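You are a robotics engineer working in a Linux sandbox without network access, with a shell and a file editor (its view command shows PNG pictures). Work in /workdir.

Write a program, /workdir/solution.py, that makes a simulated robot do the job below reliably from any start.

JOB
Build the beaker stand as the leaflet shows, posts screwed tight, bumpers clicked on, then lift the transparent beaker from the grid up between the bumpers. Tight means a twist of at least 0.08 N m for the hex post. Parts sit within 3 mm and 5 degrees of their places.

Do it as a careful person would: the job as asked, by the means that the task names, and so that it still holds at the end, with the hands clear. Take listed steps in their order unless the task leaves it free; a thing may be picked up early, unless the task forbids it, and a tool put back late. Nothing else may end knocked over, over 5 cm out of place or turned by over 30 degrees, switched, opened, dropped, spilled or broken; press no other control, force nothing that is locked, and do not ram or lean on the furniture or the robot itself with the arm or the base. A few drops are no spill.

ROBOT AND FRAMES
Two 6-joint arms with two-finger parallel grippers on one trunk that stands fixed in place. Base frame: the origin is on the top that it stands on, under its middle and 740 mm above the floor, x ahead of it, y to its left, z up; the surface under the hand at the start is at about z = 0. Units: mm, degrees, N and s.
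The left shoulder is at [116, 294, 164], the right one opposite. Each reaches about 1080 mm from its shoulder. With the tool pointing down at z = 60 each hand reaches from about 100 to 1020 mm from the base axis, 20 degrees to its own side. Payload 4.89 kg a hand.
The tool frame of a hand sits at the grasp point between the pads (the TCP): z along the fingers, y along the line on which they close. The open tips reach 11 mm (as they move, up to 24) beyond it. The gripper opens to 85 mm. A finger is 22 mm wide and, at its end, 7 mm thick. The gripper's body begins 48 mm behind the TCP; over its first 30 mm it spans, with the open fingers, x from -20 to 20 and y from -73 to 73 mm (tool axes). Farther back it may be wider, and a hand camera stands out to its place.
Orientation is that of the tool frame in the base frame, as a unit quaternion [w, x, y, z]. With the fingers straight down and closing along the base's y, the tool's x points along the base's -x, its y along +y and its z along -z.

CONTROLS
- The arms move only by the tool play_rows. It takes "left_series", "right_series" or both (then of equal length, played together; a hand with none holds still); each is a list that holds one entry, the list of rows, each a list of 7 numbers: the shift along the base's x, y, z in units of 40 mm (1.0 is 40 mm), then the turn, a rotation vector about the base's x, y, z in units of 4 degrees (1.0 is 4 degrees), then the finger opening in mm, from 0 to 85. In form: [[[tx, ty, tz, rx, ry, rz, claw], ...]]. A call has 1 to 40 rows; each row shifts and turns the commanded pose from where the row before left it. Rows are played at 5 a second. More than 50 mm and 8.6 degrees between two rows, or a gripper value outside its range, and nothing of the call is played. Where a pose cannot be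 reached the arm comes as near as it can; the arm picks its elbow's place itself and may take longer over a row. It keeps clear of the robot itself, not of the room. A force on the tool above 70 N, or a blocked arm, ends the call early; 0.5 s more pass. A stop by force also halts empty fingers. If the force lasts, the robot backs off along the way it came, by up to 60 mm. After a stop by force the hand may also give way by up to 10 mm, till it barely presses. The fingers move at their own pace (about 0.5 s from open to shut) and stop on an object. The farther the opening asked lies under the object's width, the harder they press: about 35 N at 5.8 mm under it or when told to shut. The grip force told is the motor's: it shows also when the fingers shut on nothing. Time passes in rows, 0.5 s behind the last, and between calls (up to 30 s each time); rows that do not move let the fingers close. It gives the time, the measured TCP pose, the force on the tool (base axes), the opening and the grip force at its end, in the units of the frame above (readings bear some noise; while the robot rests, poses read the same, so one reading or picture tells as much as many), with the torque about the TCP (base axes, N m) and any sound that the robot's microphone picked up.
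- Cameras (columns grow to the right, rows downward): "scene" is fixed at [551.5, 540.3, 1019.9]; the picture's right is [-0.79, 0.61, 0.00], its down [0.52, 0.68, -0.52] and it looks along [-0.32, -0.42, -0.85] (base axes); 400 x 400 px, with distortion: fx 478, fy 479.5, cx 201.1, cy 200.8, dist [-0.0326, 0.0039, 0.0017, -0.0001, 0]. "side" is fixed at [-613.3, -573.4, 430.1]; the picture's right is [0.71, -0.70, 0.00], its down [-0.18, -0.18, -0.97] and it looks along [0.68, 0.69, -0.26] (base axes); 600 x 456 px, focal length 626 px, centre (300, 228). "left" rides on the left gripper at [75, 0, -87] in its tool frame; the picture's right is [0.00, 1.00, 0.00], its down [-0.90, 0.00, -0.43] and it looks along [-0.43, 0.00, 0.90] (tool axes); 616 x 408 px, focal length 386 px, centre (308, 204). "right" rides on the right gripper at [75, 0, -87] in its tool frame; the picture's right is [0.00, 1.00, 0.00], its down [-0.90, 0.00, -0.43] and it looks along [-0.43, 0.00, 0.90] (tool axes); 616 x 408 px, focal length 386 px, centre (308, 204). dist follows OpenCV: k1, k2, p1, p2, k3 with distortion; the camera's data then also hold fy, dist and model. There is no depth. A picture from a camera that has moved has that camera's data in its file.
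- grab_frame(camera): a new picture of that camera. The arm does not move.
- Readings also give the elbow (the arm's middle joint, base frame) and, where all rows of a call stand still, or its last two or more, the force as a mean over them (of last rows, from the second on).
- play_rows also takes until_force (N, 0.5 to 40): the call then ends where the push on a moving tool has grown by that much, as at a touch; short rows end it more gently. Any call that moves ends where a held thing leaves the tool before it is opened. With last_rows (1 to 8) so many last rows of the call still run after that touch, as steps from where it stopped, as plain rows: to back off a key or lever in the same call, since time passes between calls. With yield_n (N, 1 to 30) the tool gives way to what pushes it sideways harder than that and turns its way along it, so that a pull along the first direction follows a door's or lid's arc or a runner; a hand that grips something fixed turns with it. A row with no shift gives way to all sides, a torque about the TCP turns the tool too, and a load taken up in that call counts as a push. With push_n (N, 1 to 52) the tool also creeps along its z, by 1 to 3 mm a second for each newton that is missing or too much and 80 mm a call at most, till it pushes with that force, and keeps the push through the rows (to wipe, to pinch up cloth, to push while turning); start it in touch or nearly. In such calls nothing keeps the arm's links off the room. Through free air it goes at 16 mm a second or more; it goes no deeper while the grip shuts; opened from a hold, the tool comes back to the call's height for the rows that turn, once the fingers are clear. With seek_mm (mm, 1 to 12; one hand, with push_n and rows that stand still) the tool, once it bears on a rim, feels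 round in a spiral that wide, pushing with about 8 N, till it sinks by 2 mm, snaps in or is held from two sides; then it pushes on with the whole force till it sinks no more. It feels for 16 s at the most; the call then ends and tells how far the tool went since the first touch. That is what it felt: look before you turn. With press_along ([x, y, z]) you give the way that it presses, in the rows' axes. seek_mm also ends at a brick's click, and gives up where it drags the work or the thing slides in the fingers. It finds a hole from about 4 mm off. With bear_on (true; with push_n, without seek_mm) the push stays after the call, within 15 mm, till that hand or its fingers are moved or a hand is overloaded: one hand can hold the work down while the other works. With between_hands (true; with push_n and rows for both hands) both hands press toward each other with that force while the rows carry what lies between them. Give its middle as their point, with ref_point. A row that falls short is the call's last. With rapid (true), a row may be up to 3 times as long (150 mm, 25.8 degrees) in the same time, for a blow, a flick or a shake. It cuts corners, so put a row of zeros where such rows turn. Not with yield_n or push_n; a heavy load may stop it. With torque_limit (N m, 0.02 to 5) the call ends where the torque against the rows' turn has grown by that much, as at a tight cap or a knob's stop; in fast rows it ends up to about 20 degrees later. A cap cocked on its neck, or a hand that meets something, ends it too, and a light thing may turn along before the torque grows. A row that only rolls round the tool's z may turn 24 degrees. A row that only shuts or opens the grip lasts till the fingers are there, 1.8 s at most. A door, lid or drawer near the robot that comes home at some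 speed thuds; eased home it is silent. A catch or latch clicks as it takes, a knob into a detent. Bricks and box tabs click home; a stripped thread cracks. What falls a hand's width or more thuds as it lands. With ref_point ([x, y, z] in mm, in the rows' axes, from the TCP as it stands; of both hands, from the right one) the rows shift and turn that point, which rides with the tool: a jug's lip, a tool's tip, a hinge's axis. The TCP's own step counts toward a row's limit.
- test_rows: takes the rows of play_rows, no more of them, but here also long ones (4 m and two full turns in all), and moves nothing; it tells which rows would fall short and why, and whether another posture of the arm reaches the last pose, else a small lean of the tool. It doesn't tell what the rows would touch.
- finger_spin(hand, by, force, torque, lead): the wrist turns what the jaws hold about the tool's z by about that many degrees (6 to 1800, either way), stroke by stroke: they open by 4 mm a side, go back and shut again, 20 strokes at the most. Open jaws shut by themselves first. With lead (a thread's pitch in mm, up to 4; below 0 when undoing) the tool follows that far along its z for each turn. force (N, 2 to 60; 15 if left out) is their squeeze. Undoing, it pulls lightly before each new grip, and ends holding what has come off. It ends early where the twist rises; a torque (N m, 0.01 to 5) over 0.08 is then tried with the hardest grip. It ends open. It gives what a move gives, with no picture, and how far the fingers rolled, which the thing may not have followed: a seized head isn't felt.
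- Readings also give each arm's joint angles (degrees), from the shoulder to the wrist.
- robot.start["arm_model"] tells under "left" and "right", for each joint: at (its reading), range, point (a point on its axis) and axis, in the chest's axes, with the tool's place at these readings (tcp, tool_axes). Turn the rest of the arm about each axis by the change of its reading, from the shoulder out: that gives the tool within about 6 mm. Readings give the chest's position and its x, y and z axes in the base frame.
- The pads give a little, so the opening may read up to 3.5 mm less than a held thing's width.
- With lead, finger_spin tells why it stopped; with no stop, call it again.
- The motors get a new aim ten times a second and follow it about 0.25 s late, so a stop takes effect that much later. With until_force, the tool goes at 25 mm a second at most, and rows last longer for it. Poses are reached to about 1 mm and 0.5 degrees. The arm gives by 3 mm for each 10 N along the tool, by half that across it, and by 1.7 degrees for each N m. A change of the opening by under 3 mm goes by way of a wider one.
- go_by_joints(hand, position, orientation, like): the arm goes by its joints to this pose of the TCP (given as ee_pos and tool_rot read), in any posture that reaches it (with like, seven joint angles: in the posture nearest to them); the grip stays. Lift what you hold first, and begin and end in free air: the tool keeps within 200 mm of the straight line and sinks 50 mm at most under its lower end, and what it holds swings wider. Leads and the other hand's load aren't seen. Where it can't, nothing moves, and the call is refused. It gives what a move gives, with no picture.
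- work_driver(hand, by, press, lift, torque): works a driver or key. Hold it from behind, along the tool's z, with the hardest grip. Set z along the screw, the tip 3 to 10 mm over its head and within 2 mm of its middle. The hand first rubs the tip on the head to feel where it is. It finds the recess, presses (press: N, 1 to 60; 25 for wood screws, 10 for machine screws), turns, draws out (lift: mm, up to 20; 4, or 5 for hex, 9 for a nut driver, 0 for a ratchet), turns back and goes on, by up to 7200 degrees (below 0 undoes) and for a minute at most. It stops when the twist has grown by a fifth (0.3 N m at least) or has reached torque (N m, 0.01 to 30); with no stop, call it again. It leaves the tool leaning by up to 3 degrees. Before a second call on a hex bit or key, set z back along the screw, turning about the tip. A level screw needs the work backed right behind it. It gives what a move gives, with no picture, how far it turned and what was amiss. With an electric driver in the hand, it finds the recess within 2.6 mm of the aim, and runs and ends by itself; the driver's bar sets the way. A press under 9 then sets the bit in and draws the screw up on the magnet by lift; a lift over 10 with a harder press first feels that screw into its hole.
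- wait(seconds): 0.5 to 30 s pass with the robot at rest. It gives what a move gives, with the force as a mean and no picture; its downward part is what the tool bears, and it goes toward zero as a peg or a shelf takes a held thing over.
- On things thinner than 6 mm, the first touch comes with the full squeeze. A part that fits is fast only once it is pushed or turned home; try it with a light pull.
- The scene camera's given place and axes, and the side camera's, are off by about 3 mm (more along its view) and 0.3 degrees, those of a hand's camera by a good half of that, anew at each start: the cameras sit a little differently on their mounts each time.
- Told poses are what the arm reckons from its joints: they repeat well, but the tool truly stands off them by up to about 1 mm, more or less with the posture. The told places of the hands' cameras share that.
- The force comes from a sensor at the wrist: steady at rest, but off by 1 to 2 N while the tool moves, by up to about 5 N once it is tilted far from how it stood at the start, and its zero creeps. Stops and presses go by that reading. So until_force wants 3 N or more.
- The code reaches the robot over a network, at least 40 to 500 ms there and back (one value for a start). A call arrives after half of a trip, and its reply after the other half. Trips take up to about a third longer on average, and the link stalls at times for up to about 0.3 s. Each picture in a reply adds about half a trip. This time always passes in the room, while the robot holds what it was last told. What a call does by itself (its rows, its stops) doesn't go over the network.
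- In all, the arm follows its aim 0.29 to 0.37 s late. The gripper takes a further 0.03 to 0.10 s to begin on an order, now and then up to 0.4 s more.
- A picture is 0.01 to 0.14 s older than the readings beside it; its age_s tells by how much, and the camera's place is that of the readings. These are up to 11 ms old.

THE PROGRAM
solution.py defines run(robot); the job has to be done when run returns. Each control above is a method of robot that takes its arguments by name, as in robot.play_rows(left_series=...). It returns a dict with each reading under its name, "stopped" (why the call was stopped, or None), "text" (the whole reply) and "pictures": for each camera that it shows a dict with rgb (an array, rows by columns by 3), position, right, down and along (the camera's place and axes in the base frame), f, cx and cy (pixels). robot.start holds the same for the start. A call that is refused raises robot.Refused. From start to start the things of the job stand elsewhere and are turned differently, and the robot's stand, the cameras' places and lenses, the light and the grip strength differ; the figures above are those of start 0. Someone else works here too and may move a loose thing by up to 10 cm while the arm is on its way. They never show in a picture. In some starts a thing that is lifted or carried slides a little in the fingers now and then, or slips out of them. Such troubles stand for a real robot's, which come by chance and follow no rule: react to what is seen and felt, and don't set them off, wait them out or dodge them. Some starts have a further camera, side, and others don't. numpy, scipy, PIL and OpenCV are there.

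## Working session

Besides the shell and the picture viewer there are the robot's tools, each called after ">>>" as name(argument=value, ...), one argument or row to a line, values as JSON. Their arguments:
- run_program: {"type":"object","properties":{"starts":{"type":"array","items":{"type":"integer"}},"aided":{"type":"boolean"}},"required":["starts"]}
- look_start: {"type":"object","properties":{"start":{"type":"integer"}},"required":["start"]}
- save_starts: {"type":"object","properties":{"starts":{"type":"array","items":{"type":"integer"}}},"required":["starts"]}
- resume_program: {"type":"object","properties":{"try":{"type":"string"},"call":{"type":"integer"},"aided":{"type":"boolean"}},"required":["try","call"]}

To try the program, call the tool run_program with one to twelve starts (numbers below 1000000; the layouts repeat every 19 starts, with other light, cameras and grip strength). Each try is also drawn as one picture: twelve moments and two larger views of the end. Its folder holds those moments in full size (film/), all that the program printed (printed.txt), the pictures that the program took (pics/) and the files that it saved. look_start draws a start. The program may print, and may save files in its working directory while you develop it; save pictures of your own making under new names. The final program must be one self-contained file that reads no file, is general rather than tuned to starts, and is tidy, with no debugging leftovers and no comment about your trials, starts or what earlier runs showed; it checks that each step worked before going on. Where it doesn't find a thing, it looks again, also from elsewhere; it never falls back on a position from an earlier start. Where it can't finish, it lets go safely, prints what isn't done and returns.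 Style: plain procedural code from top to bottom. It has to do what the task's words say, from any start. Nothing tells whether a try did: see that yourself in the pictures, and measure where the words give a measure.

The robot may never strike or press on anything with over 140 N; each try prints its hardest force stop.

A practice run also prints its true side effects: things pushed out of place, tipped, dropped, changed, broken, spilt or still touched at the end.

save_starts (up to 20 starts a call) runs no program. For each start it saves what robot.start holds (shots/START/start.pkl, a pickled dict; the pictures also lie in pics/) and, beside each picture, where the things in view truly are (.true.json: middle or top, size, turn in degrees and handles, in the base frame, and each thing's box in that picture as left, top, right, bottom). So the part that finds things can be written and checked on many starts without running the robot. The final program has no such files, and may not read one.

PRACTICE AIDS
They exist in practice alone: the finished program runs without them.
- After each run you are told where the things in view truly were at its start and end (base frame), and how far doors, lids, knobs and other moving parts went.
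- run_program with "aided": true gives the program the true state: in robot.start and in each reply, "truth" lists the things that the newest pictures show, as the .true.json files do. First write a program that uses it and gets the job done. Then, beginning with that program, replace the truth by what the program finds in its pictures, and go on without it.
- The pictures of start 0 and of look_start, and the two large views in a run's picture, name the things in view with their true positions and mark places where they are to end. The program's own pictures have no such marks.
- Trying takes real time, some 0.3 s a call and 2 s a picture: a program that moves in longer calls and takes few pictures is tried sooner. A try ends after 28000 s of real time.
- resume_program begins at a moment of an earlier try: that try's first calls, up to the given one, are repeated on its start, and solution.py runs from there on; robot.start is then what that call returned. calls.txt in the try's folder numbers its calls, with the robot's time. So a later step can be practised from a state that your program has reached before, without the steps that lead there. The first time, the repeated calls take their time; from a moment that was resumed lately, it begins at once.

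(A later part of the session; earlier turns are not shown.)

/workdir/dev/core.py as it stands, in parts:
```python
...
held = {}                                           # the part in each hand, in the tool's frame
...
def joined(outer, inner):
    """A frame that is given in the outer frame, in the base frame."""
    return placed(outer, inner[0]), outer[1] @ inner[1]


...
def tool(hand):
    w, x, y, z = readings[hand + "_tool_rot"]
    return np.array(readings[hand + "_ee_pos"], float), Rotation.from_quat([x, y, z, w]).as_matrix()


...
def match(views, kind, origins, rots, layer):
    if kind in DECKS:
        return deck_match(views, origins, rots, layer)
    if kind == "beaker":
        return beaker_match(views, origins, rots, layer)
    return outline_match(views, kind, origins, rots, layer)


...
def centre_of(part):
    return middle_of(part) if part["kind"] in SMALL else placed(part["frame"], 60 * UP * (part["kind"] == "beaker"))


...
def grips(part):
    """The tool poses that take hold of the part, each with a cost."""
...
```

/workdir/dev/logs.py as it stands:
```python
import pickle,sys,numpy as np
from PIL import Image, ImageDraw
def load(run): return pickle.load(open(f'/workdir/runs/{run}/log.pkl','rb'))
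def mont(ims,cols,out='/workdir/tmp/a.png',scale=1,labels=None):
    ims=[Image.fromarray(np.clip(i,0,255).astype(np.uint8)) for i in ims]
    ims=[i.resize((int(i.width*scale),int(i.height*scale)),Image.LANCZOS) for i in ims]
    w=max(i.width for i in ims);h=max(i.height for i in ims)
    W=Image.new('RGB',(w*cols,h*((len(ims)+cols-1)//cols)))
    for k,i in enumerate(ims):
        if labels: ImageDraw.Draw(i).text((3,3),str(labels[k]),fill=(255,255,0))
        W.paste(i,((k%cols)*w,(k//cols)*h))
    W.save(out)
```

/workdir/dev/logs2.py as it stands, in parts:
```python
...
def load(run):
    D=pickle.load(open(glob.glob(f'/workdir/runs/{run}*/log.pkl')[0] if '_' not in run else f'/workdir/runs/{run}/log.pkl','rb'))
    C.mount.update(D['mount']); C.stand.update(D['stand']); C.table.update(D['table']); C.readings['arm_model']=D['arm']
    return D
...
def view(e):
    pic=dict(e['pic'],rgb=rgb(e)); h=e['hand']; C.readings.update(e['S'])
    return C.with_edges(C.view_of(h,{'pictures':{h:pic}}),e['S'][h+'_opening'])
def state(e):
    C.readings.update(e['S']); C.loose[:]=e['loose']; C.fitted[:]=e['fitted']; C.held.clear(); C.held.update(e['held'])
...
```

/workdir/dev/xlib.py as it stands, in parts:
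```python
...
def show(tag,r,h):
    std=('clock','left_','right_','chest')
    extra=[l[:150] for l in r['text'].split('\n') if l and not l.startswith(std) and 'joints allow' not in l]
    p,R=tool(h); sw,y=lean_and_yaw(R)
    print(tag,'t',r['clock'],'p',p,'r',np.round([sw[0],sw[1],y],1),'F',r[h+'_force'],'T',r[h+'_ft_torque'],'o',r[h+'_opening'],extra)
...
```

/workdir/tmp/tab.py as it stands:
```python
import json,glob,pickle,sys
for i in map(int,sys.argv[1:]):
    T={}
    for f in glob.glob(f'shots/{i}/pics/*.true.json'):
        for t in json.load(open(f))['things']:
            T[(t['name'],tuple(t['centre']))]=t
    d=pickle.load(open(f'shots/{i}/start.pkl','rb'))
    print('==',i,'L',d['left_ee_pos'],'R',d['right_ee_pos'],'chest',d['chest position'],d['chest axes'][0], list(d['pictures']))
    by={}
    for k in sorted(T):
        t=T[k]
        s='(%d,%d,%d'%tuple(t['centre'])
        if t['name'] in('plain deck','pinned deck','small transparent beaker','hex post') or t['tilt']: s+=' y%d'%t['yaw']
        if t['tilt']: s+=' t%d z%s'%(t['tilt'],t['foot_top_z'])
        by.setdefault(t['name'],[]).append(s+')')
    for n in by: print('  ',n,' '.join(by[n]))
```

```bash
cd /workdir && sed -n '88,97p;126,131p' runs/016_start13/calls.txt | cut -c1-400; echo; sed -n '168,180p' runs/016_start3/calls.txt | cut -c1-400; python3 dev/logs2.py 016_start3 160 176 hex; ls runs/016_start13/film
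```

```text
88 175.6 s play_rows
89 179.3 s play_rows
90 180.9 s play_rows
91 182.8 s play_rows
92 182.9 s test_rows
93 187.0 s play_rows
94 187.1 s test_rows
95 187.2 s test_rows
96 187.2 s test_rows
97 187.3 s test_rows
126 189.3 s test_rows
127 189.5 s test_rows
128 191.1 s play_rows
129 196.8 s play_rows

168 593.2 s play_rows
169 594.9 s play_rows
170 597.0 s play_rows
171 597.2 s test_rows
172 600.4 s play_rows
173 600.6 s grab_frame
174 602.2 s play_rows
175 602.4 s test_rows
176 604.1 s play_rows
177 609.8 s play_rows
161 [([235.0, 95.0, 44.0], -90.0, 0), ([369.0, -101.0, 51.0], -149.0, 0), ([369.0, 1.0, 51.0], -150.0, 0), ([267.0, -101.0, 51.0], -90.0, 0)]
163 [([235.0, 95.0, 44.0], -90.0, 0), ([369.0, -101.0, 51.0], -149.0, 0), ([369.0, 1.0, 51.0], -150.0, 0), ([267.0, -101.0, 51.0], -90.0, 0)]
166 [([235.0, 95.0, 44.0], -90.0, 0), ([369.0, -101.0, 51.0], -149.0, 0), ([369.0, 1.0, 51.0], -150.0, 0), ([267.0, -101.0, 51.0], -90.0, 0)]
173 [([267.0, 0.0, 56.0], -90.0, 1), ([369.0, -101.0, 51.0], -149.0, 0), ([369.0, 1.0, 51.0], -150.0, 0), ([267.0, -101.0, 51.0], -90.0, 0)]
00_0s.png
01_14s.png
02_27s.png
03_44s.png
04_60s.png
05_75s.png
06_93s.png
07_105s.png
08_117s.png
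09_160s.png
10_179s.png
11_197s.png
```

View /workdir/tmp/a.png

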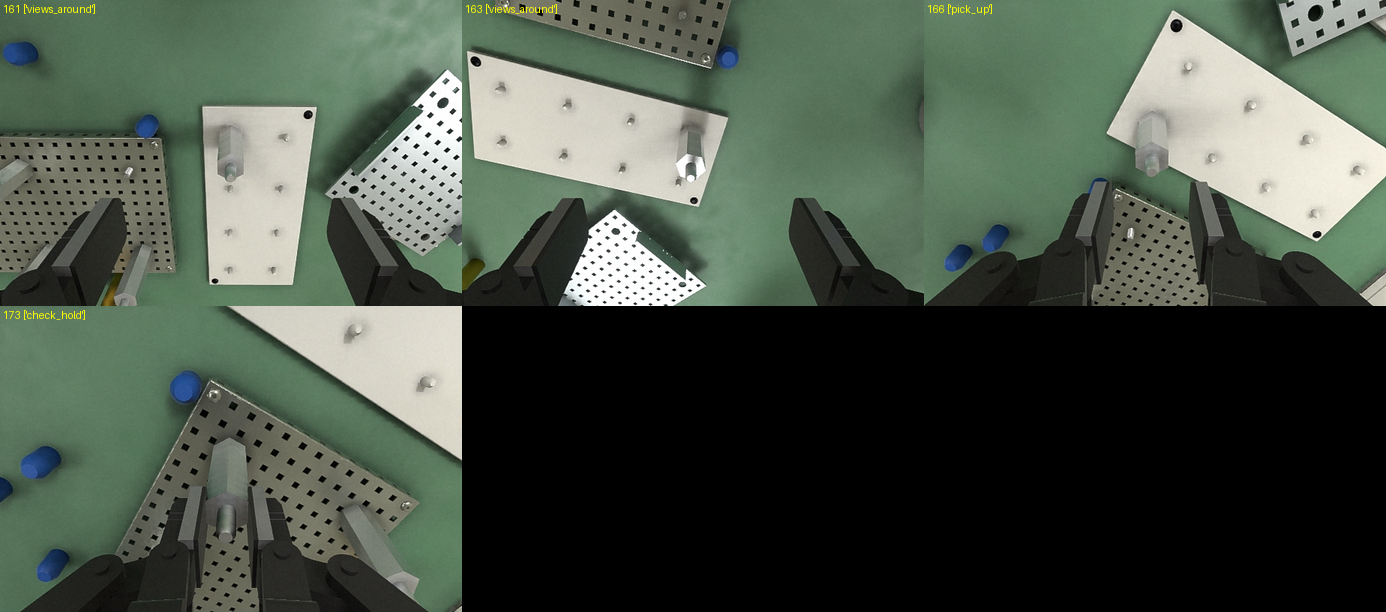

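```bash
cd /workdir && cat > dev/show.sh <<'E'
#!/bin/bash
# show.sh RUN [width]: compact log
grep -v '^$' /workdir/runs/$1/printed.txt | grep -v "^  \|Traceback" | sed -e "s/stopped in row \([0-9]*\) (\(left\|right\) hand): /r\1 /" -e "s/the force on the tool changed by as muc[h ]*[a-z ]*/touch/" -e 's/ hand would fall short//' | cut -c1-${2:-200}
E
chmod +x dev/show.sh; dev/show.sh 016_start1 190 | tail -n +4 | grep -v "screw_tight\|resighted" | head -90
```

```text
[75] FETCH t124 hex post [285.3  44.7  42.4] t0 y29 s0.31
[84] stock cpu51 bumper [260.9 -19.8   9.2] t0 y0 s0.61; hex post [340.3  44.8  42.9] t0 y30 s0.40; hex post [342.2 -15.7  20.7] t71 y-88 s0.40; hex post [285.2  44.7  42.8] t0 y30 s0.35; he
[90]   hold left [285.1  44.8  58.6] lean [ 0.  -0.1] yaw 0 hex post [ 0.  -0.  53.8] ax [-0.002, -0.0, -1.0] w18.7
[91]   seat [ 50.8 -50.8]
[94]   inhand hex post [ 419.1 -151.7   78.5] t0 y-30 s0.35 truth-c [-0.1 -0.3  1.5] yaw -150.0 tilt 0
[96]    ['lower'] l [418.9, -150.4, 68.7] F [0.0, -0.4, 0.9] o 18.7 ['r17 touch']
[96]   seated left [ 418.9 -150.4   68.7] lean [-0.3  0.2] yaw -60 off [0.2 0.3 3. ] False
[100] FETCH t283 hex post [340.3  44.8  42.9] t0 y30 s0.40
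[109] stock cpu57 bumper [260.8 -19.9   9.2] t0 y0 s0.63; hex post [342.1 -15.8  20.9] t71 y-90 s0.46; hex post [450.5  44.9  42.7] t0 y30 s0.42; hex post [340.3  44.7  42.9] t0 y30 s0.37
[115]   hold left [340.5  44.6  59.7] lean [ 0.1 -0.1] yaw -60 hex post [ 0.2 -0.  54.8] ax [0.001, 0.0, -1.0] w19.3
[116]   seat [-50.8 -50.8]
[119]   inhand hex post [ 316.9 -151.    79.2] t0 y30 s0.37 truth-c [ 0.1 -0.   0.8] yaw -90.0 tilt 0
[121]    ['lower'] l [317.3, -151.1, 70.0] F [-0.5, -0.5, 0.0] o 18.7 ['r16 touch']
[121]   seated left [ 317.3 -151.1   70. ] lean [ 0.3 -0. ] yaw -60 off [0.3 0.4 3.3] False
[125] FETCH t411 hex post [450.5  44.9  42.7] t0 y30 s0.42
[134] stock cpu61 spacer [516.6  90.1  33.6] t0 y0 s0.45; spacer [467.3 -22.1  33.5] t0 y0 s0.43; hex post [450.4  44.8  43. ] t0 y32 s0.37; hex post [339.8 -13.1  16.4] t81 y-94 s0.29
[140]   hold left [449.9  44.7  58.8] lean [-0.2 -0.3] yaw -58 hex post [ 0.2  0.  53.8] ax [-0.005, 0.0, -1.0] w19.3
[141]   seat [50.8 50.8]
[144]   inhand hex post [418.1 -49.2  78.6] t0 y30 s0.37 truth-c [-0.1  0.2  1.4] yaw -90.0 tilt 0
[146]    ['lower'] l [418.9, -49.3, 85.4] F [-0.6, -0.3, 1.0] o 18.7 ['r4 touch']
[148]    ['seat'] l [418.7, -49.1, 85.3] F [0.1, -1.4, 0.4] o 18.7 ['the left tool went since the first touch: [-0.3, 0.3, 0.0]', 'r3 it sank and bears again, or is held from']
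[152]   inhand hex post [419.1 -49.3  79.1] t0 y30 s0.37 truth-c [ -0.1   0.3 -16.1] yaw -90.0 tilt 1
[154]    ['lower'] l [419.0, -49.5, 85.4] F [-0.2, -0.1, 0.6] o 18.7 ['r4 touch']
[156]    ['seat'] l [418.9, -49.2, 85.3] F [0.0, -1.7, 0.2] o 19.3 ['the left tool went since the first touch: [0.0, 0.3, -0.1]', 'r3 it sank and bears again, or is held from']
[160]   inhand hex post [418.8 -49.2  79.4] t0 y30 s0.37 truth-c [  0.2   0.2 -15.4] yaw -90.0 tilt 1
[162]    ['lower'] l [418.8, -49.4, 85.2] F [-0.3, 0.4, 0.7] o 18.7 ['r3 touch']
[164]    ['seat'] l [418.8, -49.3, 85.1] F [-0.5, -1.2, 0.7] o 18.7 ['the left tool went since the first touch: [0.0, 0.2, -0.1]', 'r3 it sank and bears again, or is held from']
Trying again: the hex post does not go down onto its place
[165]   recover
[165]   put_aside
[168]   inhand hex post [468.2 172.4  64.4] t0 y60 s0.37 truth-c [ -0.2   0.6 -18.4] yaw -60.0 tilt 0
[170]    ['lower'] l [467.6, 171.9, 72.4] F [-1.0, 0.5, 1.3] o 18.7 ['r3 touch']
[173] FETCH t495 hex post [468. 172.  38.] t0 y60 s1.00
[182] stock cpu65 spacer [474.4 289.3  33.4] t0 y0 s0.47; spacer [516.6  89.5  33.3] t0 y0 s0.45; hex post [385.  234.6  25.7] t74 y21 s0.23; hex post [466.8 171.8  36.8] t0 y1 s0.21
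[188]   hold left [466.5 172.2  52.3] lean [-0.1 -0.2] yaw -29 hex post [-0.1 -0.  53.5] ax [-0.004, 0.0, -1.0] w19.3
[189]   seat [50.8 50.8]
[192]   inhand hex post [418.3 -49.3  78.5] t0 y-30 s0.21 truth-c [-0.3 -0.7  1.5] yaw -90.0 tilt 0
[194]    ['lower'] l [419.0, -49.4, 76.3] F [-0.4, 0.6, 0.5] o 19.3 ['r10 touch']
[195]   seated left [418.9 -49.2  69.6] lean [-0.2 -0.1] yaw -60 off [ 0.6 -0.   4.1] False
[199] FETCH t623 hex post [ 675.3 -533.    22.2] t57 y-177 s0.32
[209] stock cpu67 
Trying again: a closer look shows no hex post there
[209]   recover
[210] FETCH t648 hex post [339.8 -13.1  16.4] t81 y-94 s0.29
[220] stock cpu70 bumper [260.7 -19.8   9.5] t0 y0 s0.61; hex post [342.  -15.7  21.1] t71 y-90 s0.46; spacer [467.4 -22.   33.6] t0 y0 s0.43; hex post [438.2 -92.6  14.1] t104 y51 s0.21
[226]   hold left [346.4  15.1  32.4] lean [-18.9   3.2] yaw -99 hex post [12.5  0.  20.9] ax [-1.0, 0.0, -0.003] w22.0
[227]   hand_over
[229]   inhand hex post [427.8 -32.8 253.4] t45 y-86 s0.46 truth-c [0.2 0.8 2.6] yaw 31.0 tilt 44
[235]   hold right [428.2 -43.4 268. ] lean [45.1  0.3] yaw 64 hex post [ 0.2 -0.  53.8] ax [-0.001, 0.0, -1.0] w20.0
[238]   seat [-50.8  50.8]
[241]   inhand hex post [317.2 -48.1  79.9] t0 y-90 s0.25 truth-c [-1.2 -1.9 -1.9] yaw 32.0 tilt 1
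[243]    ['lower'] r [315.9, -48.0, 80.1] F [-0.1, 0.9, 0.6] o 19.3 ['r7 touch']
[245]    ['seat'] r [317.8, -47.3, 71.3] F [-0.1, 0.3, 0.9] o 19.3 ['the right tool went since the first touch: [1.8, 0.5, -8.7]', 'r3 it sank and bears again, or is held fro']
[245]   seated right [317.8 -47.3  71.3] lean [ 0.6 -0.3] yaw 61 off [1.4 1.3 4.9] False
[249] FETCH t816 plain deck [266.7 229.1  13.8] t6 y-148 s0.43
[259] stock cpu72 plain deck [266.6 229.   13.7] t7 y-148 s0.45
[265]   hold left [321.2 263.9  47. ] lean [ 0.5 -6.3] yaw -58 plain deck [ -0.1 -67.9  26.7] ax [0.007, -0.001, -1.0] w2.9
[266]   seat [0. 0.]
[269]   inhand plain deck [ 368.1 -100.3  107.5] t0 y-180 s0.45 truth-c [-0.1  0.3  5.5] yaw 90.0 tilt 1
[271]    ['lower'] l [436.1, -100.3, 102.6] F [-0.4, 0.0, -0.5] o 2.9 ['r23 touch']
[271]   seated left [ 436.1 -100.3  102.6] lean [0.4 0.2] yaw -90 off [ 0.4 -0.1  1.3] False
[273] FETCH t872 spacer [467.4 -22.   33.6] t0 y0 s0.43
[282] stock cpu75 spacer [516.6  89.7  34.2] t0 y0 s0.48; spacer [467.5 -22.2  33.5] t0 y0 s0.44
[288]   hold left [467.8 -22.4  53.7] lean [0.5 0.1] yaw 15 spacer [ 0.4 -0.  54.7] ax [-0.001, 0.0, -1.0] w18.0
[289]   seat [ 50.8 -50.8]
[292]   inhand spacer [ 418.3 -150.9  139. ] t0 y-60 s0.44 truth-c [ -0.3  -0.1 -15. ] yaw -146.0 tilt 1
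[294]    ['lower'] l [419.1, -151.0, 146.1] F [-0.1, 0.1, 0.3] o 17.6 ['r6 touch']
[296]    ['seat'] l [418.8, -151.4, 143.6] F [1.3, 1.7, 5.8] o 17.6 ['the left tool went since the first touch: [-0.4, -0.2, -2.3]']
[300]   inhand spacer [ 419.  -151.   139.4] t0 y-60 s0.44 truth-c [  0.    0.  -13.4] yaw -145.0 tilt 0
[302]    ['lower'] l [418.9, -151.1, 143.8] F [-0.1, -0.6, 0.4] o 17.6 ['r8 touch']
[304]    ['seat'] l [419.7, -150.7, 141.9] F [-1.5, -2.2, 7.3] o 17.6 ['the left tool went since the first touch: [1.0, 0.4, -1.7]']
Trying again: the left hand stopped short: out of reach
[305]   recover
[305]   put_aside
[308]   inhand spacer [ 516.3 -324.2   61.2] t0 y-60 s0.44 truth-c [ -0.3   0.2 -11.2] yaw -145.0 tilt 1
[310]    ['lower'] l [516.2, -324.3, 66.1] F [-0.1, -0.3, 0.2] o 17.6 ['r8 touch']
[313]    ['recover'] l [515.7, -323.0, 223.9] F [-0.4, 0.0, -0.3] o 30.1 ['left hand out of reach, approached as far as the arm can: row 5 (row 5']
Stopped: the left hand stopped short: out of reach
[314]    [] l [514.4, -321.6, 233.2] F [-0.2, 0.3, -0.4] o 30.1 ['left hand out of reach, approached as far as the arm can: row 1 (row 1']
cpu 76 pictures 73 calls 314
<run_path>.Trouble: the left hand stopped short: out of reach
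```

```bash
cd /workdir && for s in 1 2 3 4 6; do echo == $s; dev/show.sh 016_start$s 150 | grep "inhand\|Trying" | uniq | grep -v "no room to take" | head -24; done
```

```text
== 1
[94]   inhand hex post [ 419.1 -151.7   78.5] t0 y-30 s0.35 truth-c [-0.1 -0.3  1.5] yaw -150.0 tilt 0
[119]   inhand hex post [ 316.9 -151.    79.2] t0 y30 s0.37 truth-c [ 0.1 -0.   0.8] yaw -90.0 tilt 0
[144]   inhand hex post [418.1 -49.2  78.6] t0 y30 s0.37 truth-c [-0.1  0.2  1.4] yaw -90.0 tilt 0
[152]   inhand hex post [419.1 -49.3  79.1] t0 y30 s0.37 truth-c [ -0.1   0.3 -16.1] yaw -90.0 tilt 1
[160]   inhand hex post [418.8 -49.2  79.4] t0 y30 s0.37 truth-c [  0.2   0.2 -15.4] yaw -90.0 tilt 1
Trying again: the hex post does not go down onto its place
[168]   inhand hex post [468.2 172.4  64.4] t0 y60 s0.37 truth-c [ -0.2   0.6 -18.4] yaw -60.0 tilt 0
[192]   inhand hex post [418.3 -49.3  78.5] t0 y-30 s0.21 truth-c [-0.3 -0.7  1.5] yaw -90.0 tilt 0
Trying again: a closer look shows no hex post there
[229]   inhand hex post [427.8 -32.8 253.4] t45 y-86 s0.46 truth-c [0.2 0.8 2.6] yaw 31.0 tilt 44
[241]   inhand hex post [317.2 -48.1  79.9] t0 y-90 s0.25 truth-c [-1.2 -1.9 -1.9] yaw 32.0 tilt 1
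[269]   inhand plain deck [ 368.1 -100.3  107.5] t0 y-180 s0.45 truth-c [-0.1  0.3  5.5] yaw 90.0 tilt 1
[292]   inhand spacer [ 418.3 -150.9  139. ] t0 y-60 s0.44 truth-c [ -0.3  -0.1 -15. ] yaw -146.0 tilt 1
[300]   inhand spacer [ 419.  -151.   139.4] t0 y-60 s0.44 truth-c [  0.    0.  -13.4] yaw -145.0 tilt 0
Trying again: the left hand stopped short: out of reach
[308]   inhand spacer [ 516.3 -324.2   61.2] t0 y-60 s0.44 truth-c [ -0.3   0.2 -11.2] yaw -145.0 tilt 1
== 2
[94]   inhand hex post [368.6 -50.   78.9] t0 y-30 s0.32 truth-c [ 0.4 -0.   1.1] yaw -150.0 tilt 0
[119]   inhand hex post [368.8  51.4  80.2] t0 y30 s0.39 truth-c [ 0.2 -0.4  0.8] yaw -90.0 tilt 0
[144]   inhand hex post [267.3 -50.7  78.8] t0 y30 s0.35 truth-c [ 0.7 -0.3  1.2] yaw -91.0 tilt 0
[169]   inhand hex post [266.7  51.8  79.9] t0 y-30 s0.31 truth-c [0.3 0.2 1.1] yaw -149.0 tilt 0
Trying again: the plain deck is no longer where it was seen
[217]   inhand plain deck [319.9  -1.1 108.2] t0 y0 s0.51 truth-c [-0.9  0.1  5.8] yaw -90.0 tilt 1
[240]   inhand spacer [368.6 -50.9 140.3] t0 y-45 s0.47 truth-c [-0.6 -0.1  0.7] yaw -45.0 tilt 0
[264]   inhand spacer [369.7  50.6 140.9] t0 y-15 s0.42 truth-c [-0.7 -0.6  0.1] yaw -167.0 tilt 0
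[288]   inhand spacer [267.1 -50.1 139.4] t0 y15 s0.48 truth-c [-0.1 -0.9  0.6] yaw 129.0 tilt 0
[311]   inhand spacer [267.5  50.7 140.1] t0 y15 s0.51 truth-c [ 0.5 -0.7  0.9] yaw 49.0 tilt 0
[335]   inhand pinned deck [319.4   0.4 165.7] t0 y-0 s0.44 truth-c [ 0.6 -0.4  4.3] yaw -90.0 tilt 1
== 3
[94]   inhand hex post [ 368.  -101.5   79.4] t0 y-30 s0.36 truth-c [-0.   0.5  1.6] yaw -149.0 tilt 0
[121]   inhand hex post [369.1  -0.3  79.2] t0 y-30 s0.38 truth-c [-0.1  0.3 -1.2] yaw -150.0 tilt 0
[148]   inhand hex post [ 267.1 -102.3   79. ] t0 y30 s0.40 truth-c [-0.1  0.3  1. ] yaw -90.0 tilt 0
[173]   inhand hex post [266.7  -0.7  79. ] t0 y30 s0.37 truth-c [  0.3   0.7 -23. ] yaw -90.0 tilt 1
Trying again: the left hand stopped short: out of reach
== 4
[94]   inhand hex post [419.   49.3  79.8] t0 y-30 s0.35 truth-c [-0.  -0.3  1.2] yaw -150.0 tilt 0
[119]   inhand hex post [419.1 150.3  79.9] t0 y30 s0.37 truth-c [-0.1  0.7 -1.9] yaw -90.0 tilt 0
[144]   inhand hex post [317.6 150.   79.5] t0 y30 s0.34 truth-c [-0.6 -0.   0.5] yaw -90.0 tilt 0
[168]   inhand hex post [317.8  48.4  79.7] t0 y30 s0.40 truth-c [ 0.2 -0.4 -0.7] yaw -30.0 tilt 0
[194]   inhand plain deck [368.5  99.6 109.4] t0 y180 s0.40 truth-c [-0.5  0.4  4.6] yaw 90.0 tilt 1
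[218]   inhand spacer [418.6  48.6 140.5] t0 y15 s0.44 truth-c [0.4 0.4 0.5] yaw -43.0 tilt 0
[242]   inhand spacer [418.8 150.4 140. ] t0 y15 s0.40 truth-c [-0.8  0.6  1. ] yaw 150.0 tilt 1
[265]   inhand spacer [318.  150.2 140.5] t0 y15 s0.43 truth-c [-1.  -0.2  1.5] yaw 155.0 tilt 0
[288]   inhand spacer [317.5  48.5 139.8] t0 y-60 s0.39 truth-c [-0.5  0.5  1.2] yaw 11.0 tilt 0
Trying again: the pinned deck slipped out of the fingers
[378]   inhand pinned deck [367.  100.5 165.3] t0 y-180 s0.46 truth-c [ 0.  -0.5  3.7] yaw -90.0 tilt 1
[402]   inhand bumper [410.4  99.3 179.5] t0 y15 s0.59 truth-c [-0.4  0.7  0.5] yaw -105.0 tilt 0
[435]   inhand bumper [369.  141.5 179.9] t0 y30 s0.57 truth-c [ 0.  -0.5  0.1] yaw -90.0 tilt 0
[458]   inhand bumper [369.2  58.1 179.2] t0 y15 s0.57 truth-c [-0.2 -0.1  0.8] yaw -83.0 tilt 0
Trying again: the left hand stopped short: r16 the force on the tool passed its limit at 96 N (the readings are from after the stop); the commanded po
Trying again: the left hand stopped short: r5 the force on the tool passed its limit at 97 N (the readings are from after the stop); the commanded pos
Trying again: the left hand stopped short: r5 the force on the tool passed its limit at 103 N (the readings are from after the stop); the commanded po
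Trying again: the left hand stopped short: r5 the force on the tool passed its limit at 79 N (the readings are from after the stop); the commanded pos
Trying again: the left hand stopped short: r5 the force on the tool passed its limit at 82 N (the readings are from after the stop); the commanded pos
Trying again: the left hand stopped short: r5 the force on the tool passed its limit at 98 N (the readings are from after the stop); the commanded pos
Trying again: the left hand stopped short: r4 the force on the tool passed its limit at 70 N (the readings are from after the stop); the commanded pos
Trying again: the left hand stopped short: r5 the force on the tool passed its limit at 92 N (the readings are from after the stop); the commanded pos
Trying again: the left hand stopped short: r4 the force on the tool passed its limit at 107 N (the readings are from after the stop); the commanded po
Trying again: the left hand stopped short: r5 the force on the tool passed its limit at 78 N (the readings are from after the stop); the commanded pos
== 6
[94]   inhand hex post [ 419.  -100.8   79.5] t0 y-30 s0.30 truth-c [ 0.  -0.2  0.5] yaw -150.0 tilt 0
[119]   inhand hex post [ 317.2 -100.9   79.4] t0 y-30 s0.30 truth-c [ 0.8 -0.1  0.6] yaw -150.0 tilt 0
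[144]   inhand hex post [316.2   0.2  79.3] t0 y-30 s0.35 truth-c [-0.2 -0.2 -0.3] yaw -150.0 tilt 0
[169]   inhand hex post [418.9   0.7  79.2] t0 y30 s0.33 truth-c [ 0.1  0.3 -0.2] yaw -90.0 tilt 0
Trying again: the right hand stopped short: out of reach
```

```bash
cd /workdir && dev/show.sh 016_start4 250 | sed -n '/FETCH.*pinned/,$p' | grep -v "resighted" | head -62 | cut -c1-250
```

```text
[292] FETCH t875 pinned deck [ 404.5 -288.4   15.1] t8 y175 s0.46
[302] stock cpu78 pinned deck [ 404.7 -288.2   15. ] t8 y175 s0.47
[308]   hold right [ 337.2 -285.5   42.9] lean [ 8.6 -0.1] yaw -96 pinned deck [-0.1 67.8 27.3] ax [0.002, 0.004, -1.0] w2.9
[309]   seat [0. 0.]
[311]    ['hover_over'] r [354.7, -215.6, 217.7] F [0.2, -0.1, 0.7] o 0.0 ['heard: thud', 'r22 the held thing left the tool; the comm']
Trying again: the pinned deck slipped out of the fingers
[311]   recover
[312] SURVEY (1,)
[358] stock cpu102 pinned deck [ 417.7 -225.7   17.8] t11 y5 s0.44; beaker [374.  -60.4  89. ] t0 y34 s0.26; bumper [180.1  37.4  11.2] t0 y0 s0.58; bumper [236.1  30.6  11. ] t0 y0 s0.57; bumper [176.7 166.4  10.7] t0 y0 s0.55; bumper [808.8 117.4  
[358] FETCH t964 pinned deck [ 417.7 -225.7   17.8] t11 y5 s0.44
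[368] stock cpu103 pinned deck [ 418.  -225.5   18.2] t11 y-176 s0.46
[374]   hold right [ 355.8 -231.1   57.1] lean [-0.1 10.7] yaw 94 pinned deck [ -0.2 -68.3  26.7] ax [0.003, -0.006, -1.0] w2.9
[375]   seat [0. 0.]
[378]   inhand pinned deck [367.  100.5 165.3] t0 y-180 s0.46 truth-c [ 0.  -0.5  3.7] yaw -90.0 tilt 1
[380]    ['lower'] r [299.2, 100.0, 166.9] F [0.5, -0.1, -1.6] o 2.9 ['r17 the force on the tool changed by as mu']
[380]   seated right [299.2 100.  166.9] lean [-0.1 -0.4] yaw 90 off [-0.2 -0.2  1.8] False
[382] FETCH t1040 bumper [236.1  30.6  11. ] t0 y0 s0.57
[392] stock cpu105 bumper [179.9  36.7  10. ] t0 y0 s0.61; bumper [236.   30.2  10.3] t0 y0 s0.59; bumper [275.1  49.5  10.2] t0 y0 s0.54
[398]   hold left [236.2  30.6  28. ] lean [ 0.6 -0.1] yaw -30 bumper [-0.1 -0.  28.2] ax [0.003, 0.0, -1.0] w16.8
[399]   seat [41.9  0. ]
[402]   inhand bumper [410.4  99.3 179.5] t0 y15 s0.59 truth-c [-0.4  0.7  0.5] yaw -105.0 tilt 0
[404]    ['lower'] l [410.3, 99.8, 167.9] F [-0.1, -1.5, 0.3] o 16.8 ['heard: snap', 'r20 touch']
[404]   seated left [410.3  99.8 167.9] lean [-0.1  0. ] yaw -15 off [ 0.1  0.  -0.5] True
[406] FETCH t1091 bumper [275.1  49.5  10.2] t0 y0 s0.54
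[415] stock cpu107 bumper [180.1  36.8  10.3] t0 y0 s0.61; bumper [275.   49.5  10.5] t0 y0 s0.52
Trying again: there is no room to take hold of the bumper
[416]   recover
[416] FETCH t1111 bumper [180.1  36.8  10.3] t0 y0 s0.61
[425] stock cpu110 bumper [179.9  36.7  10.3] t0 y0 s0.57; bumper [176.2 166.3   9.4] t0 y0 s0.53; bumper [274.7  49.3  10.6] t0 y0 s0.49
[431]   hold left [179.8  36.8  28. ] lean [ 0.1 -0.1] yaw -60 bumper [-0.1  0.  28.2] ax [0.001, 0.0, -1.0] w16.3
[432]   seat [ 0.  41.9]
[435]   inhand bumper [369.  141.5 179.9] t0 y30 s0.57 truth-c [ 0.  -0.5  0.1] yaw -90.0 tilt 0
[437]    ['lower'] l [368.2, 141.5, 168.2] F [-0.1, -1.2, 0.6] o 16.3 ['heard: snap', 'r20 touch']
[437]   seated left [368.2 141.5 168.2] lean [0.2 0.2] yaw -30 off [-0.2 -0.  -0.2] True
[439] FETCH t1157 bumper [176.2 166.3   9.4] t0 y0 s0.53
[448] stock cpu112 bumper [176.4 166.   10. ] t0 y0 s0.57
[454]   hold left [177.5 166.5  27.2] lean [-0.3 -0. ] yaw -45 bumper [ 0.8 -0.  27.7] ax [-0.003, -0.0, -1.0] w16.8
[455]   seat [  0.  -41.9]
[458]   inhand bumper [369.2  58.1 179.2] t0 y15 s0.57 truth-c [-0.2 -0.1  0.8] yaw -83.0 tilt 0
[460]    ['lower'] l [368.6, 57.1, 167.4] F [0.1, -1.6, 0.6] o 16.8 ['heard: snap', 'r20 touch']
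[460]   seated left [368.6  57.1 167.4] lean [-0.3 -0.2] yaw -30 off [-0.4 -0.4 -0.5] True
[462] FETCH t1201 bumper [808.8 117.4   2.5] t0 y0 s0.53
[466]    ['views_around'] l [739.4, 87.2, 281.3] F [1.1, -2.3, 0.9] o 80.4 ['stops so far: 1, the hardest at 96 N', 'r16 the force on the tool passed its limit ']
Trying again: the left hand stopped short: r16 the force on the tool passed its limit at 96 N (the readings are from after the stop); the commanded pose is now the measured one
[466]   recover
[467]    ['recover'] l [738.8, 88.3, 279.7] F [-11.0, 2.5, -2.2] o 83.3 ['stops so far: 1, the hardest at 96 N']
[467] FETCH t1207 bumper [808.8 117.4   2.5] t0 y0 s0.53
[471]    ['views_around'] l [740.6, 84.3, 284.1] F [-0.3, -0.9, 1.1] o 78.0 ['stops so far: 2, the hardest at 97 N', 'r5 the force on the tool passed its limit a']
Trying again: the left hand stopped short: r5 the force on the tool passed its limit at 97 N (the readings are from after the stop); the commanded pose is now the measured one
[471]   recover
[472]    ['recover'] l [738.6, 85.1, 282.1] F [-11.3, 3.2, -2.9] o 83.3 ['stops so far: 2, the hardest at 97 N']
[472] FETCH t1211 bumper [808.8 117.4   2.5] t0 y0 s0.53
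[476]    ['views_around'] l [739.7, 81.7, 286.0] F [-0.5, -2.7, 0.8] o 82.1 ['stops so far: 3, the hardest at 103 N', 'r5 the force on the tool passed its limit a']
Trying again: the left hand stopped short: r5 the force on the tool passed its limit at 103 N (the readings are from after the stop); the commanded pose is now the measured one
[476]   recover
[477]    ['recover'] l [738.4, 82.5, 284.5] F [-15.2, 3.2, -1.1] o 82.8 ['stops so far: 3, the hardest at 103 N']
[477] FETCH t1214 bumper [808.8 117.4   2.5] t0 y0 s0.53
[481]    ['views_around'] l [741.0, 79.9, 285.9] F [0.6, -1.6, -0.6] o 76.8 ['stops so far: 4, the hardest at 103 N', 'r5 the force on the tool passed its limit a']
Trying again: the left hand stopped short: r5 the force on the tool passed its limit at 79 N (the readings are from after the stop); the commanded pose is now the measured one
[481]   recover
[482]    ['recover'] l [738.7, 80.2, 284.2] F [-11.0, 2.9, -2.9] o 82.8 ['stops so far: 4, the hardest at 103 N']
[482] FETCH t1217 bumper [808.8 117.4   2.5] t0 y0 s0.53
```

```bash
cd /workdir && dev/show.sh 016_start6 210 | sed -n '/FETCH.*plain/,$p' | head -14; python3 dev/logs2.py 016_start4 300 380 pinned | uniq -f1
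```

```text
[175] FETCH t721 plain deck [242.1 273.8  12.6] t7 y28 s0.45
[184] stock cpu65 plain deck [242.3 274.1  12.3] t7 y-152 s0.46
[186]   test: right: row 5, 6, 7, 8 (row 5: the arm would meet the other arm; short by 76.0 mm and 10.0 degrees; no clear posture reaches the 
[187]   test: right: row 5, 6, 7, 8 (row 5: the arm would meet the other arm; short by 30.0 mm and 4.0 degrees; no clear posture reaches the l
[188]   test: right: row 5, 6, 7, 8 (row 5: the arm would meet the other arm; short by 21.0 mm and 1.0 degrees; no clear posture reaches the l
[189]   test: right: row 5, 6, 7, 8 (row 5: the arm would meet the other arm; short by 63.0 mm and 8.0 degrees; no clear posture reaches the l
[190]   test: right: row 7, 8 (row 7: the arm would meet the other arm; short by 90.0 mm and 0.0 degrees; another posture of the arm reaches t
[191]   test: right: row 5, 6, 7, 8 (row 5: the arm would meet the other arm; short by 53.0 mm and 7.0 degrees; no clear posture reaches the l
[192]   test: right: row 7, 8 (row 7: the arm would meet the other arm; short by 90.0 mm and 0.0 degrees; another posture of the arm reaches t
[193]   test: right: row 5, 6, 7, 8 (row 5: the arm would meet the other arm; short by 96.0 mm and 6.0 degrees; no clear posture reaches the l
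[194]   test: right: row 5, 6, 7, 8 (row 5: the arm would meet the other arm; short by 104.0 mm and 6.0 degrees; no clear posture reaches the 
[195]   test: right: row 5, 6, 7, 8 (row 5: the arm would meet the other arm; short by 89.0 mm and 12.0 degrees; no clear posture reaches the 
[196]   test: right: row 5, 6, 7, 8 (row 5: the arm would meet the other arm; short by 107.0 mm and 7.0 degrees; no clear posture reaches the 
Trying again: there is no room to take hold of the plain deck
300 [([405.0, -289.0, 20.0], -96.0, 8)]
315 [([419.0, -226.0, 23.0], -86.0, 11)]
378 [([367.0, 100.0, 169.0], -90.0, 1)]
```

View /workdir/tmp/a.png

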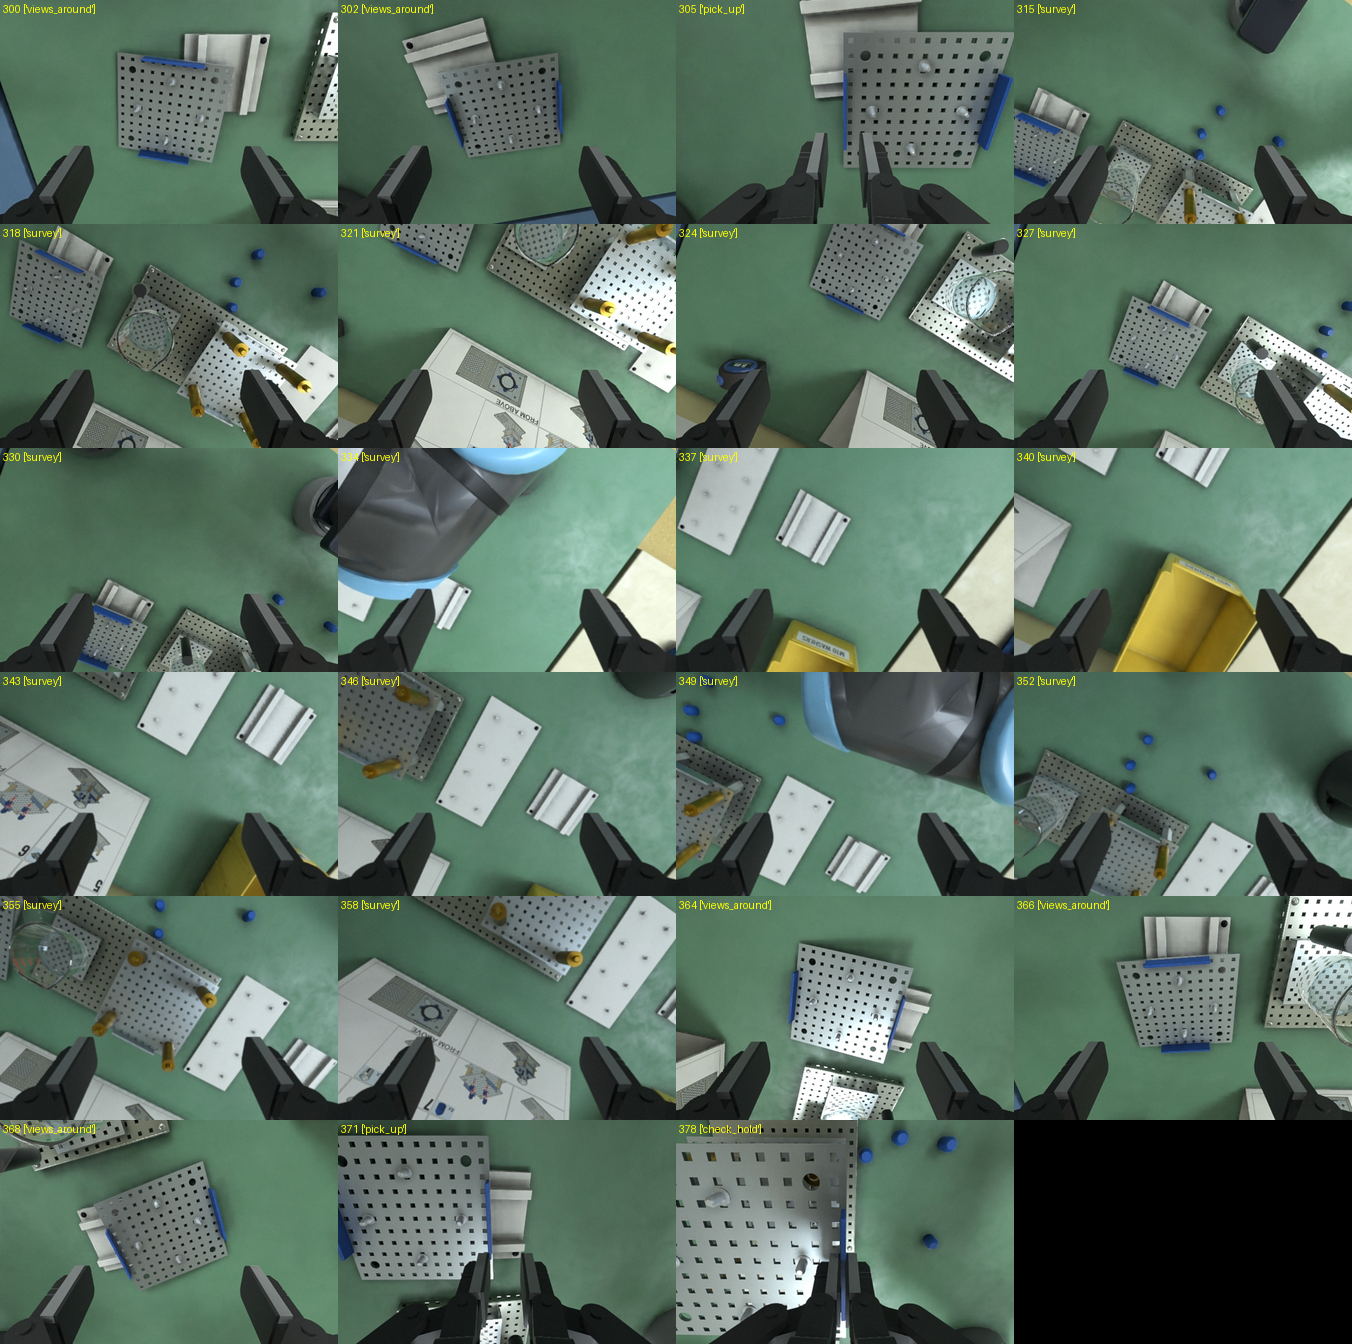

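View /workdir/runs/016_start4/film.png

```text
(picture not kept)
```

```bash
cd /workdir
python3 tmp/tab.py $(seq 0 18) | grep -v "^==" | grep -v "brass\|bumper\|hex\|deck" | awk '{printf "%s | ", $0} /beaker/ {print ""}' | sed 's/small transparent //; s/  */ /g' | cut -c1-170
```

```text
 parts bin (548,510,63) | beaker (253,-123,72 y35) | 
 leaflet (665,-129,133) | beaker (353,-273,72 y35) | 
 beaker (306,-175,72 y34) | 
 tape measure (638,-420,33 y-65 t1 z[0.0, 67.0]) | leaflet (618,-81,133) | beaker (303,-223,72 y35) | 
 parts bin (648,560,63) | beaker (360,-69,72 y34) | 
 parts bin (648,510,63) | beaker (353,-123,72 y35) | 
 beaker (353,-223,72 y35) | 
 tape measure (688,-470,33 y-65 t1 z[0.0, 67.0]) | leaflet (667,15,133) | beaker (353,-173,72 y35) | 
 leaflet (614,-56,133) | beaker (353,-173,72 y35) | 
 leaflet (550,-91,133) | beaker (253,-273,72 y35) | 
 leaflet (679,-22,133) | beaker (361,-176,72 y34) | 
 leaflet (674,-71,133) | beaker (353,-173,72 y35) | 
 leaflet (652,-77,133) | beaker (353,-173,72 y35) | 
 leaflet (656,-94,133) | beaker (360,-170,72 y33) | 
 parts bin (648,460,63) | beaker (353,-173,72 y35) | 
 leaflet (627,-63,133) | beaker (353,-223,72 y35) | 
 leaflet (638,-197,133) | beaker (353,-273,72 y35) | 
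 leaflet (664,-37,133) | beaker (356,-171,72 y37) | 
 leaflet (641,72,133) | beaker (359,-226,72 y37) | 
```

```bash
cd /workdir && cat > dev/evalhold.py <<'E'
import sys; sys.path.insert(0,'/workdir/dev')
from logs2 import *
N={'hex post':'hex post','spacer':'brass spacer','bumper':'guide bumper','plain deck':'plain deck','pinned deck':'pinned deck','beaker':'small transparent beaker'}
OFF={'hex post':1.0,'spacer':0.8,'bumper':0.5,'plain deck':5.5,'pinned deck':4.5,'beaker':0}
for run in sys.argv[1:]:
    D=load(run); out=[]
    for e in D['log']:
        if e['stack'][-1:]!=['check_hold']: continue
        v=view(e); state(e); h=e['hand']; T=C.tool(h); part=dict(C.held[h],frame=C.joined(T,C.held[h]['frame'])); k=part['kind']
        c=C.centre_of(part); own=[t for t in e['truth'] if t['name']==N[k]]
        t=min(own,key=lambda t:np.linalg.norm(np.array(t['centre'])-c)); d=t['centre'][2]-c[2]-OFF[k]
        s=np.arange(-12,40,0.5); O=part['frame'][0]-s[:,None]*C.UP; R=np.tile(part['frame'][1],(len(s),1,1))
        res=[]
        for layer in('soft','sharp'):
            sc=np.max([C.match([v],k,O+dy*T[1][:,1],R,layer) for dy in(-.5,0,.5)],axis=0); i=np.argmax(sc); far=np.abs(s-s[i])>3
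            res.append('%5.1f %.2f/%.2f'%(-s[i],sc[i],sc[far].max()))
        out.append('%s %d %s true %5.1f | %s'%(run[-2:],e['call'],k[:6],d,' | '.join(res)))
    print('\n'.join(out))
E
python3 dev/evalhold.py 016_start1 016_start2 016_start3 016_start4 016_start6 015_start11 | paste - - | column -t -s$'\t'
```

```text
bash: column: command not found
```

```bash
cd /workdir && python3 dev/evalhold.py 016_start1 016_start2 016_start3 016_start4 016_start6 015_start11 | paste - - 
```

```text
t1 94 hex po true   0.5 |   1.0 0.22/0.12 |   1.0 0.31/0.08	t1 119 hex po true  -0.2 |   0.5 0.25/0.11 |  -0.0 0.35/0.13
t1 144 hex po true   0.4 |   0.5 0.21/0.13 |  -0.0 0.30/0.09	t1 152 hex po true -17.1 | -16.0 0.17/0.17 | -17.0 0.14/0.10
t1 160 hex po true -16.4 | -16.5 0.22/0.18 | -16.5 0.27/0.15	t1 168 hex po true -19.4 | -20.0 0.33/0.20 | -20.5 0.38/0.21
t1 192 hex po true   0.5 |   1.0 0.21/0.12 |   1.0 0.33/0.08	t1 229 hex po true   1.6 |   0.5 0.33/0.17 |   0.5 0.23/0.14
t1 241 hex po true  -2.9 |  -2.5 0.22/0.14 |  -3.0 0.19/0.17	t1 269 plain  true  -0.0 |  -1.5 0.45/0.22 |  -1.5 0.33/0.14
t1 292 spacer true -15.8 | -16.5 0.44/0.17 | -16.5 0.31/0.12	t1 300 spacer true -14.2 | -13.5 0.45/0.18 | -14.0 0.36/0.13
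t1 308 spacer true -12.0 | -12.0 0.51/0.29 | -12.0 0.38/0.22	t2 94 hex po true   0.1 |  -0.0 0.21/0.12 |  -0.0 0.26/0.11
t2 119 hex po true  -0.2 |   0.5 0.19/0.10 |   0.5 0.29/0.08	t2 144 hex po true   0.2 |   1.0 0.21/0.09 |   0.5 0.21/0.10
t2 169 hex po true   0.1 |  -1.0 0.17/0.11 |  -1.0 0.19/0.16	t2 217 plain  true   0.3 |  -1.5 0.33/0.17 |  -1.5 0.21/0.11
t2 240 spacer true  -0.1 |  -0.5 0.38/0.17 |  -0.5 0.29/0.12	t2 264 spacer true  -0.7 |  -0.0 0.43/0.24 |  -0.0 0.34/0.14
t2 288 spacer true  -0.2 |   1.0 0.37/0.18 |   0.5 0.32/0.15	t2 311 spacer true   0.1 |  -0.0 0.38/0.18 |  -0.0 0.30/0.12
t2 335 pinned true  -0.2 |  -1.5 0.36/0.16 |  -2.0 0.18/0.13	t3 94 hex po true   0.6 |   1.0 0.21/0.11 |   1.0 0.28/0.10
t3 121 hex po true  -2.2 |  -2.0 0.22/0.09 |  -2.0 0.28/0.12	t3 148 hex po true   0.0 |   0.5 0.28/0.10 |   0.5 0.34/0.13
t3 173 hex po true -24.0 | -22.5 0.27/0.17 | -23.0 0.23/0.16	t4 94 hex po true   0.2 |   1.0 0.25/0.13 |   0.5 0.34/0.08
t4 119 hex po true  -2.9 |  -1.0 0.14/0.10 |  -1.5 0.31/0.12	t4 144 hex po true  -0.5 |   0.5 0.16/0.09 |  -0.0 0.30/0.09
t4 168 hex po true  -1.7 |  -0.5 0.24/0.13 |  -1.0 0.30/0.17	t4 194 plain  true  -0.9 |  -2.0 0.48/0.37 |   0.5 0.33/0.22
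t4 218 spacer true  -0.3 |   1.0 0.39/0.18 |   1.0 0.26/0.12	t4 242 spacer true   0.2 |  -0.0 0.45/0.20 |  -0.0 0.31/0.14
t4 265 spacer true   0.7 |   0.5 0.49/0.23 |   0.5 0.35/0.14	t4 288 spacer true   0.4 |   0.5 0.46/0.19 |   0.5 0.32/0.16
t4 378 pinned true  -0.8 |  -2.5 0.47/0.30 |  -2.5 0.35/0.19	t4 402 bumper true   0.0 |  -0.0 0.31/0.15 |  -0.5 0.26/0.13
t4 435 bumper true  -0.4 |  -0.5 0.35/0.16 |  -0.5 0.27/0.12	t4 458 bumper true   0.3 |  -0.0 0.34/0.12 |  -0.0 0.27/0.12
t6 94 hex po true  -0.5 |   0.5 0.22/0.09 |   0.5 0.26/0.11	t6 119 hex po true  -0.4 |   1.0 0.18/0.08 |   1.0 0.27/0.10
t6 144 hex po true  -1.3 |   0.5 0.17/0.09 |  -0.0 0.20/0.14	t6 169 hex po true  -1.2 |   0.5 0.17/0.09 |   0.5 0.24/0.08
11 94 hex po true  -0.7 |   0.5 0.18/0.12 |   0.5 0.24/0.09	11 119 hex po true  -0.7 |   1.5 0.19/0.11 |   1.5 0.26/0.10
11 146 hex po true  -0.5 |   2.0 0.19/0.11 |   2.0 0.22/0.11	11 195 hex po true  -0.6 |   2.5 0.15/0.13 |   1.5 0.22/0.09
11 222 plain  true  -0.7 |  -1.0 0.45/0.37 |  -0.5 0.32/0.25	11 245 spacer true   0.1 |   1.5 0.34/0.18 |   1.5 0.20/0.13
11 268 spacer true  -0.5 |   0.5 0.41/0.17 |  -0.0 0.30/0.12	11 291 spacer true  -0.3 |  -0.5 0.39/0.20 |  -0.5 0.29/0.13
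11 324 spacer true  -0.4 |  -0.0 0.44/0.18 |  -0.5 0.36/0.15	11 376 pinned true  -1.7 |  -2.0 0.46/0.26 |  -2.0 0.31/0.16
11 400 bumper true  -0.2 |  -0.5 0.31/0.20 |  -0.5 0.33/0.13	
```

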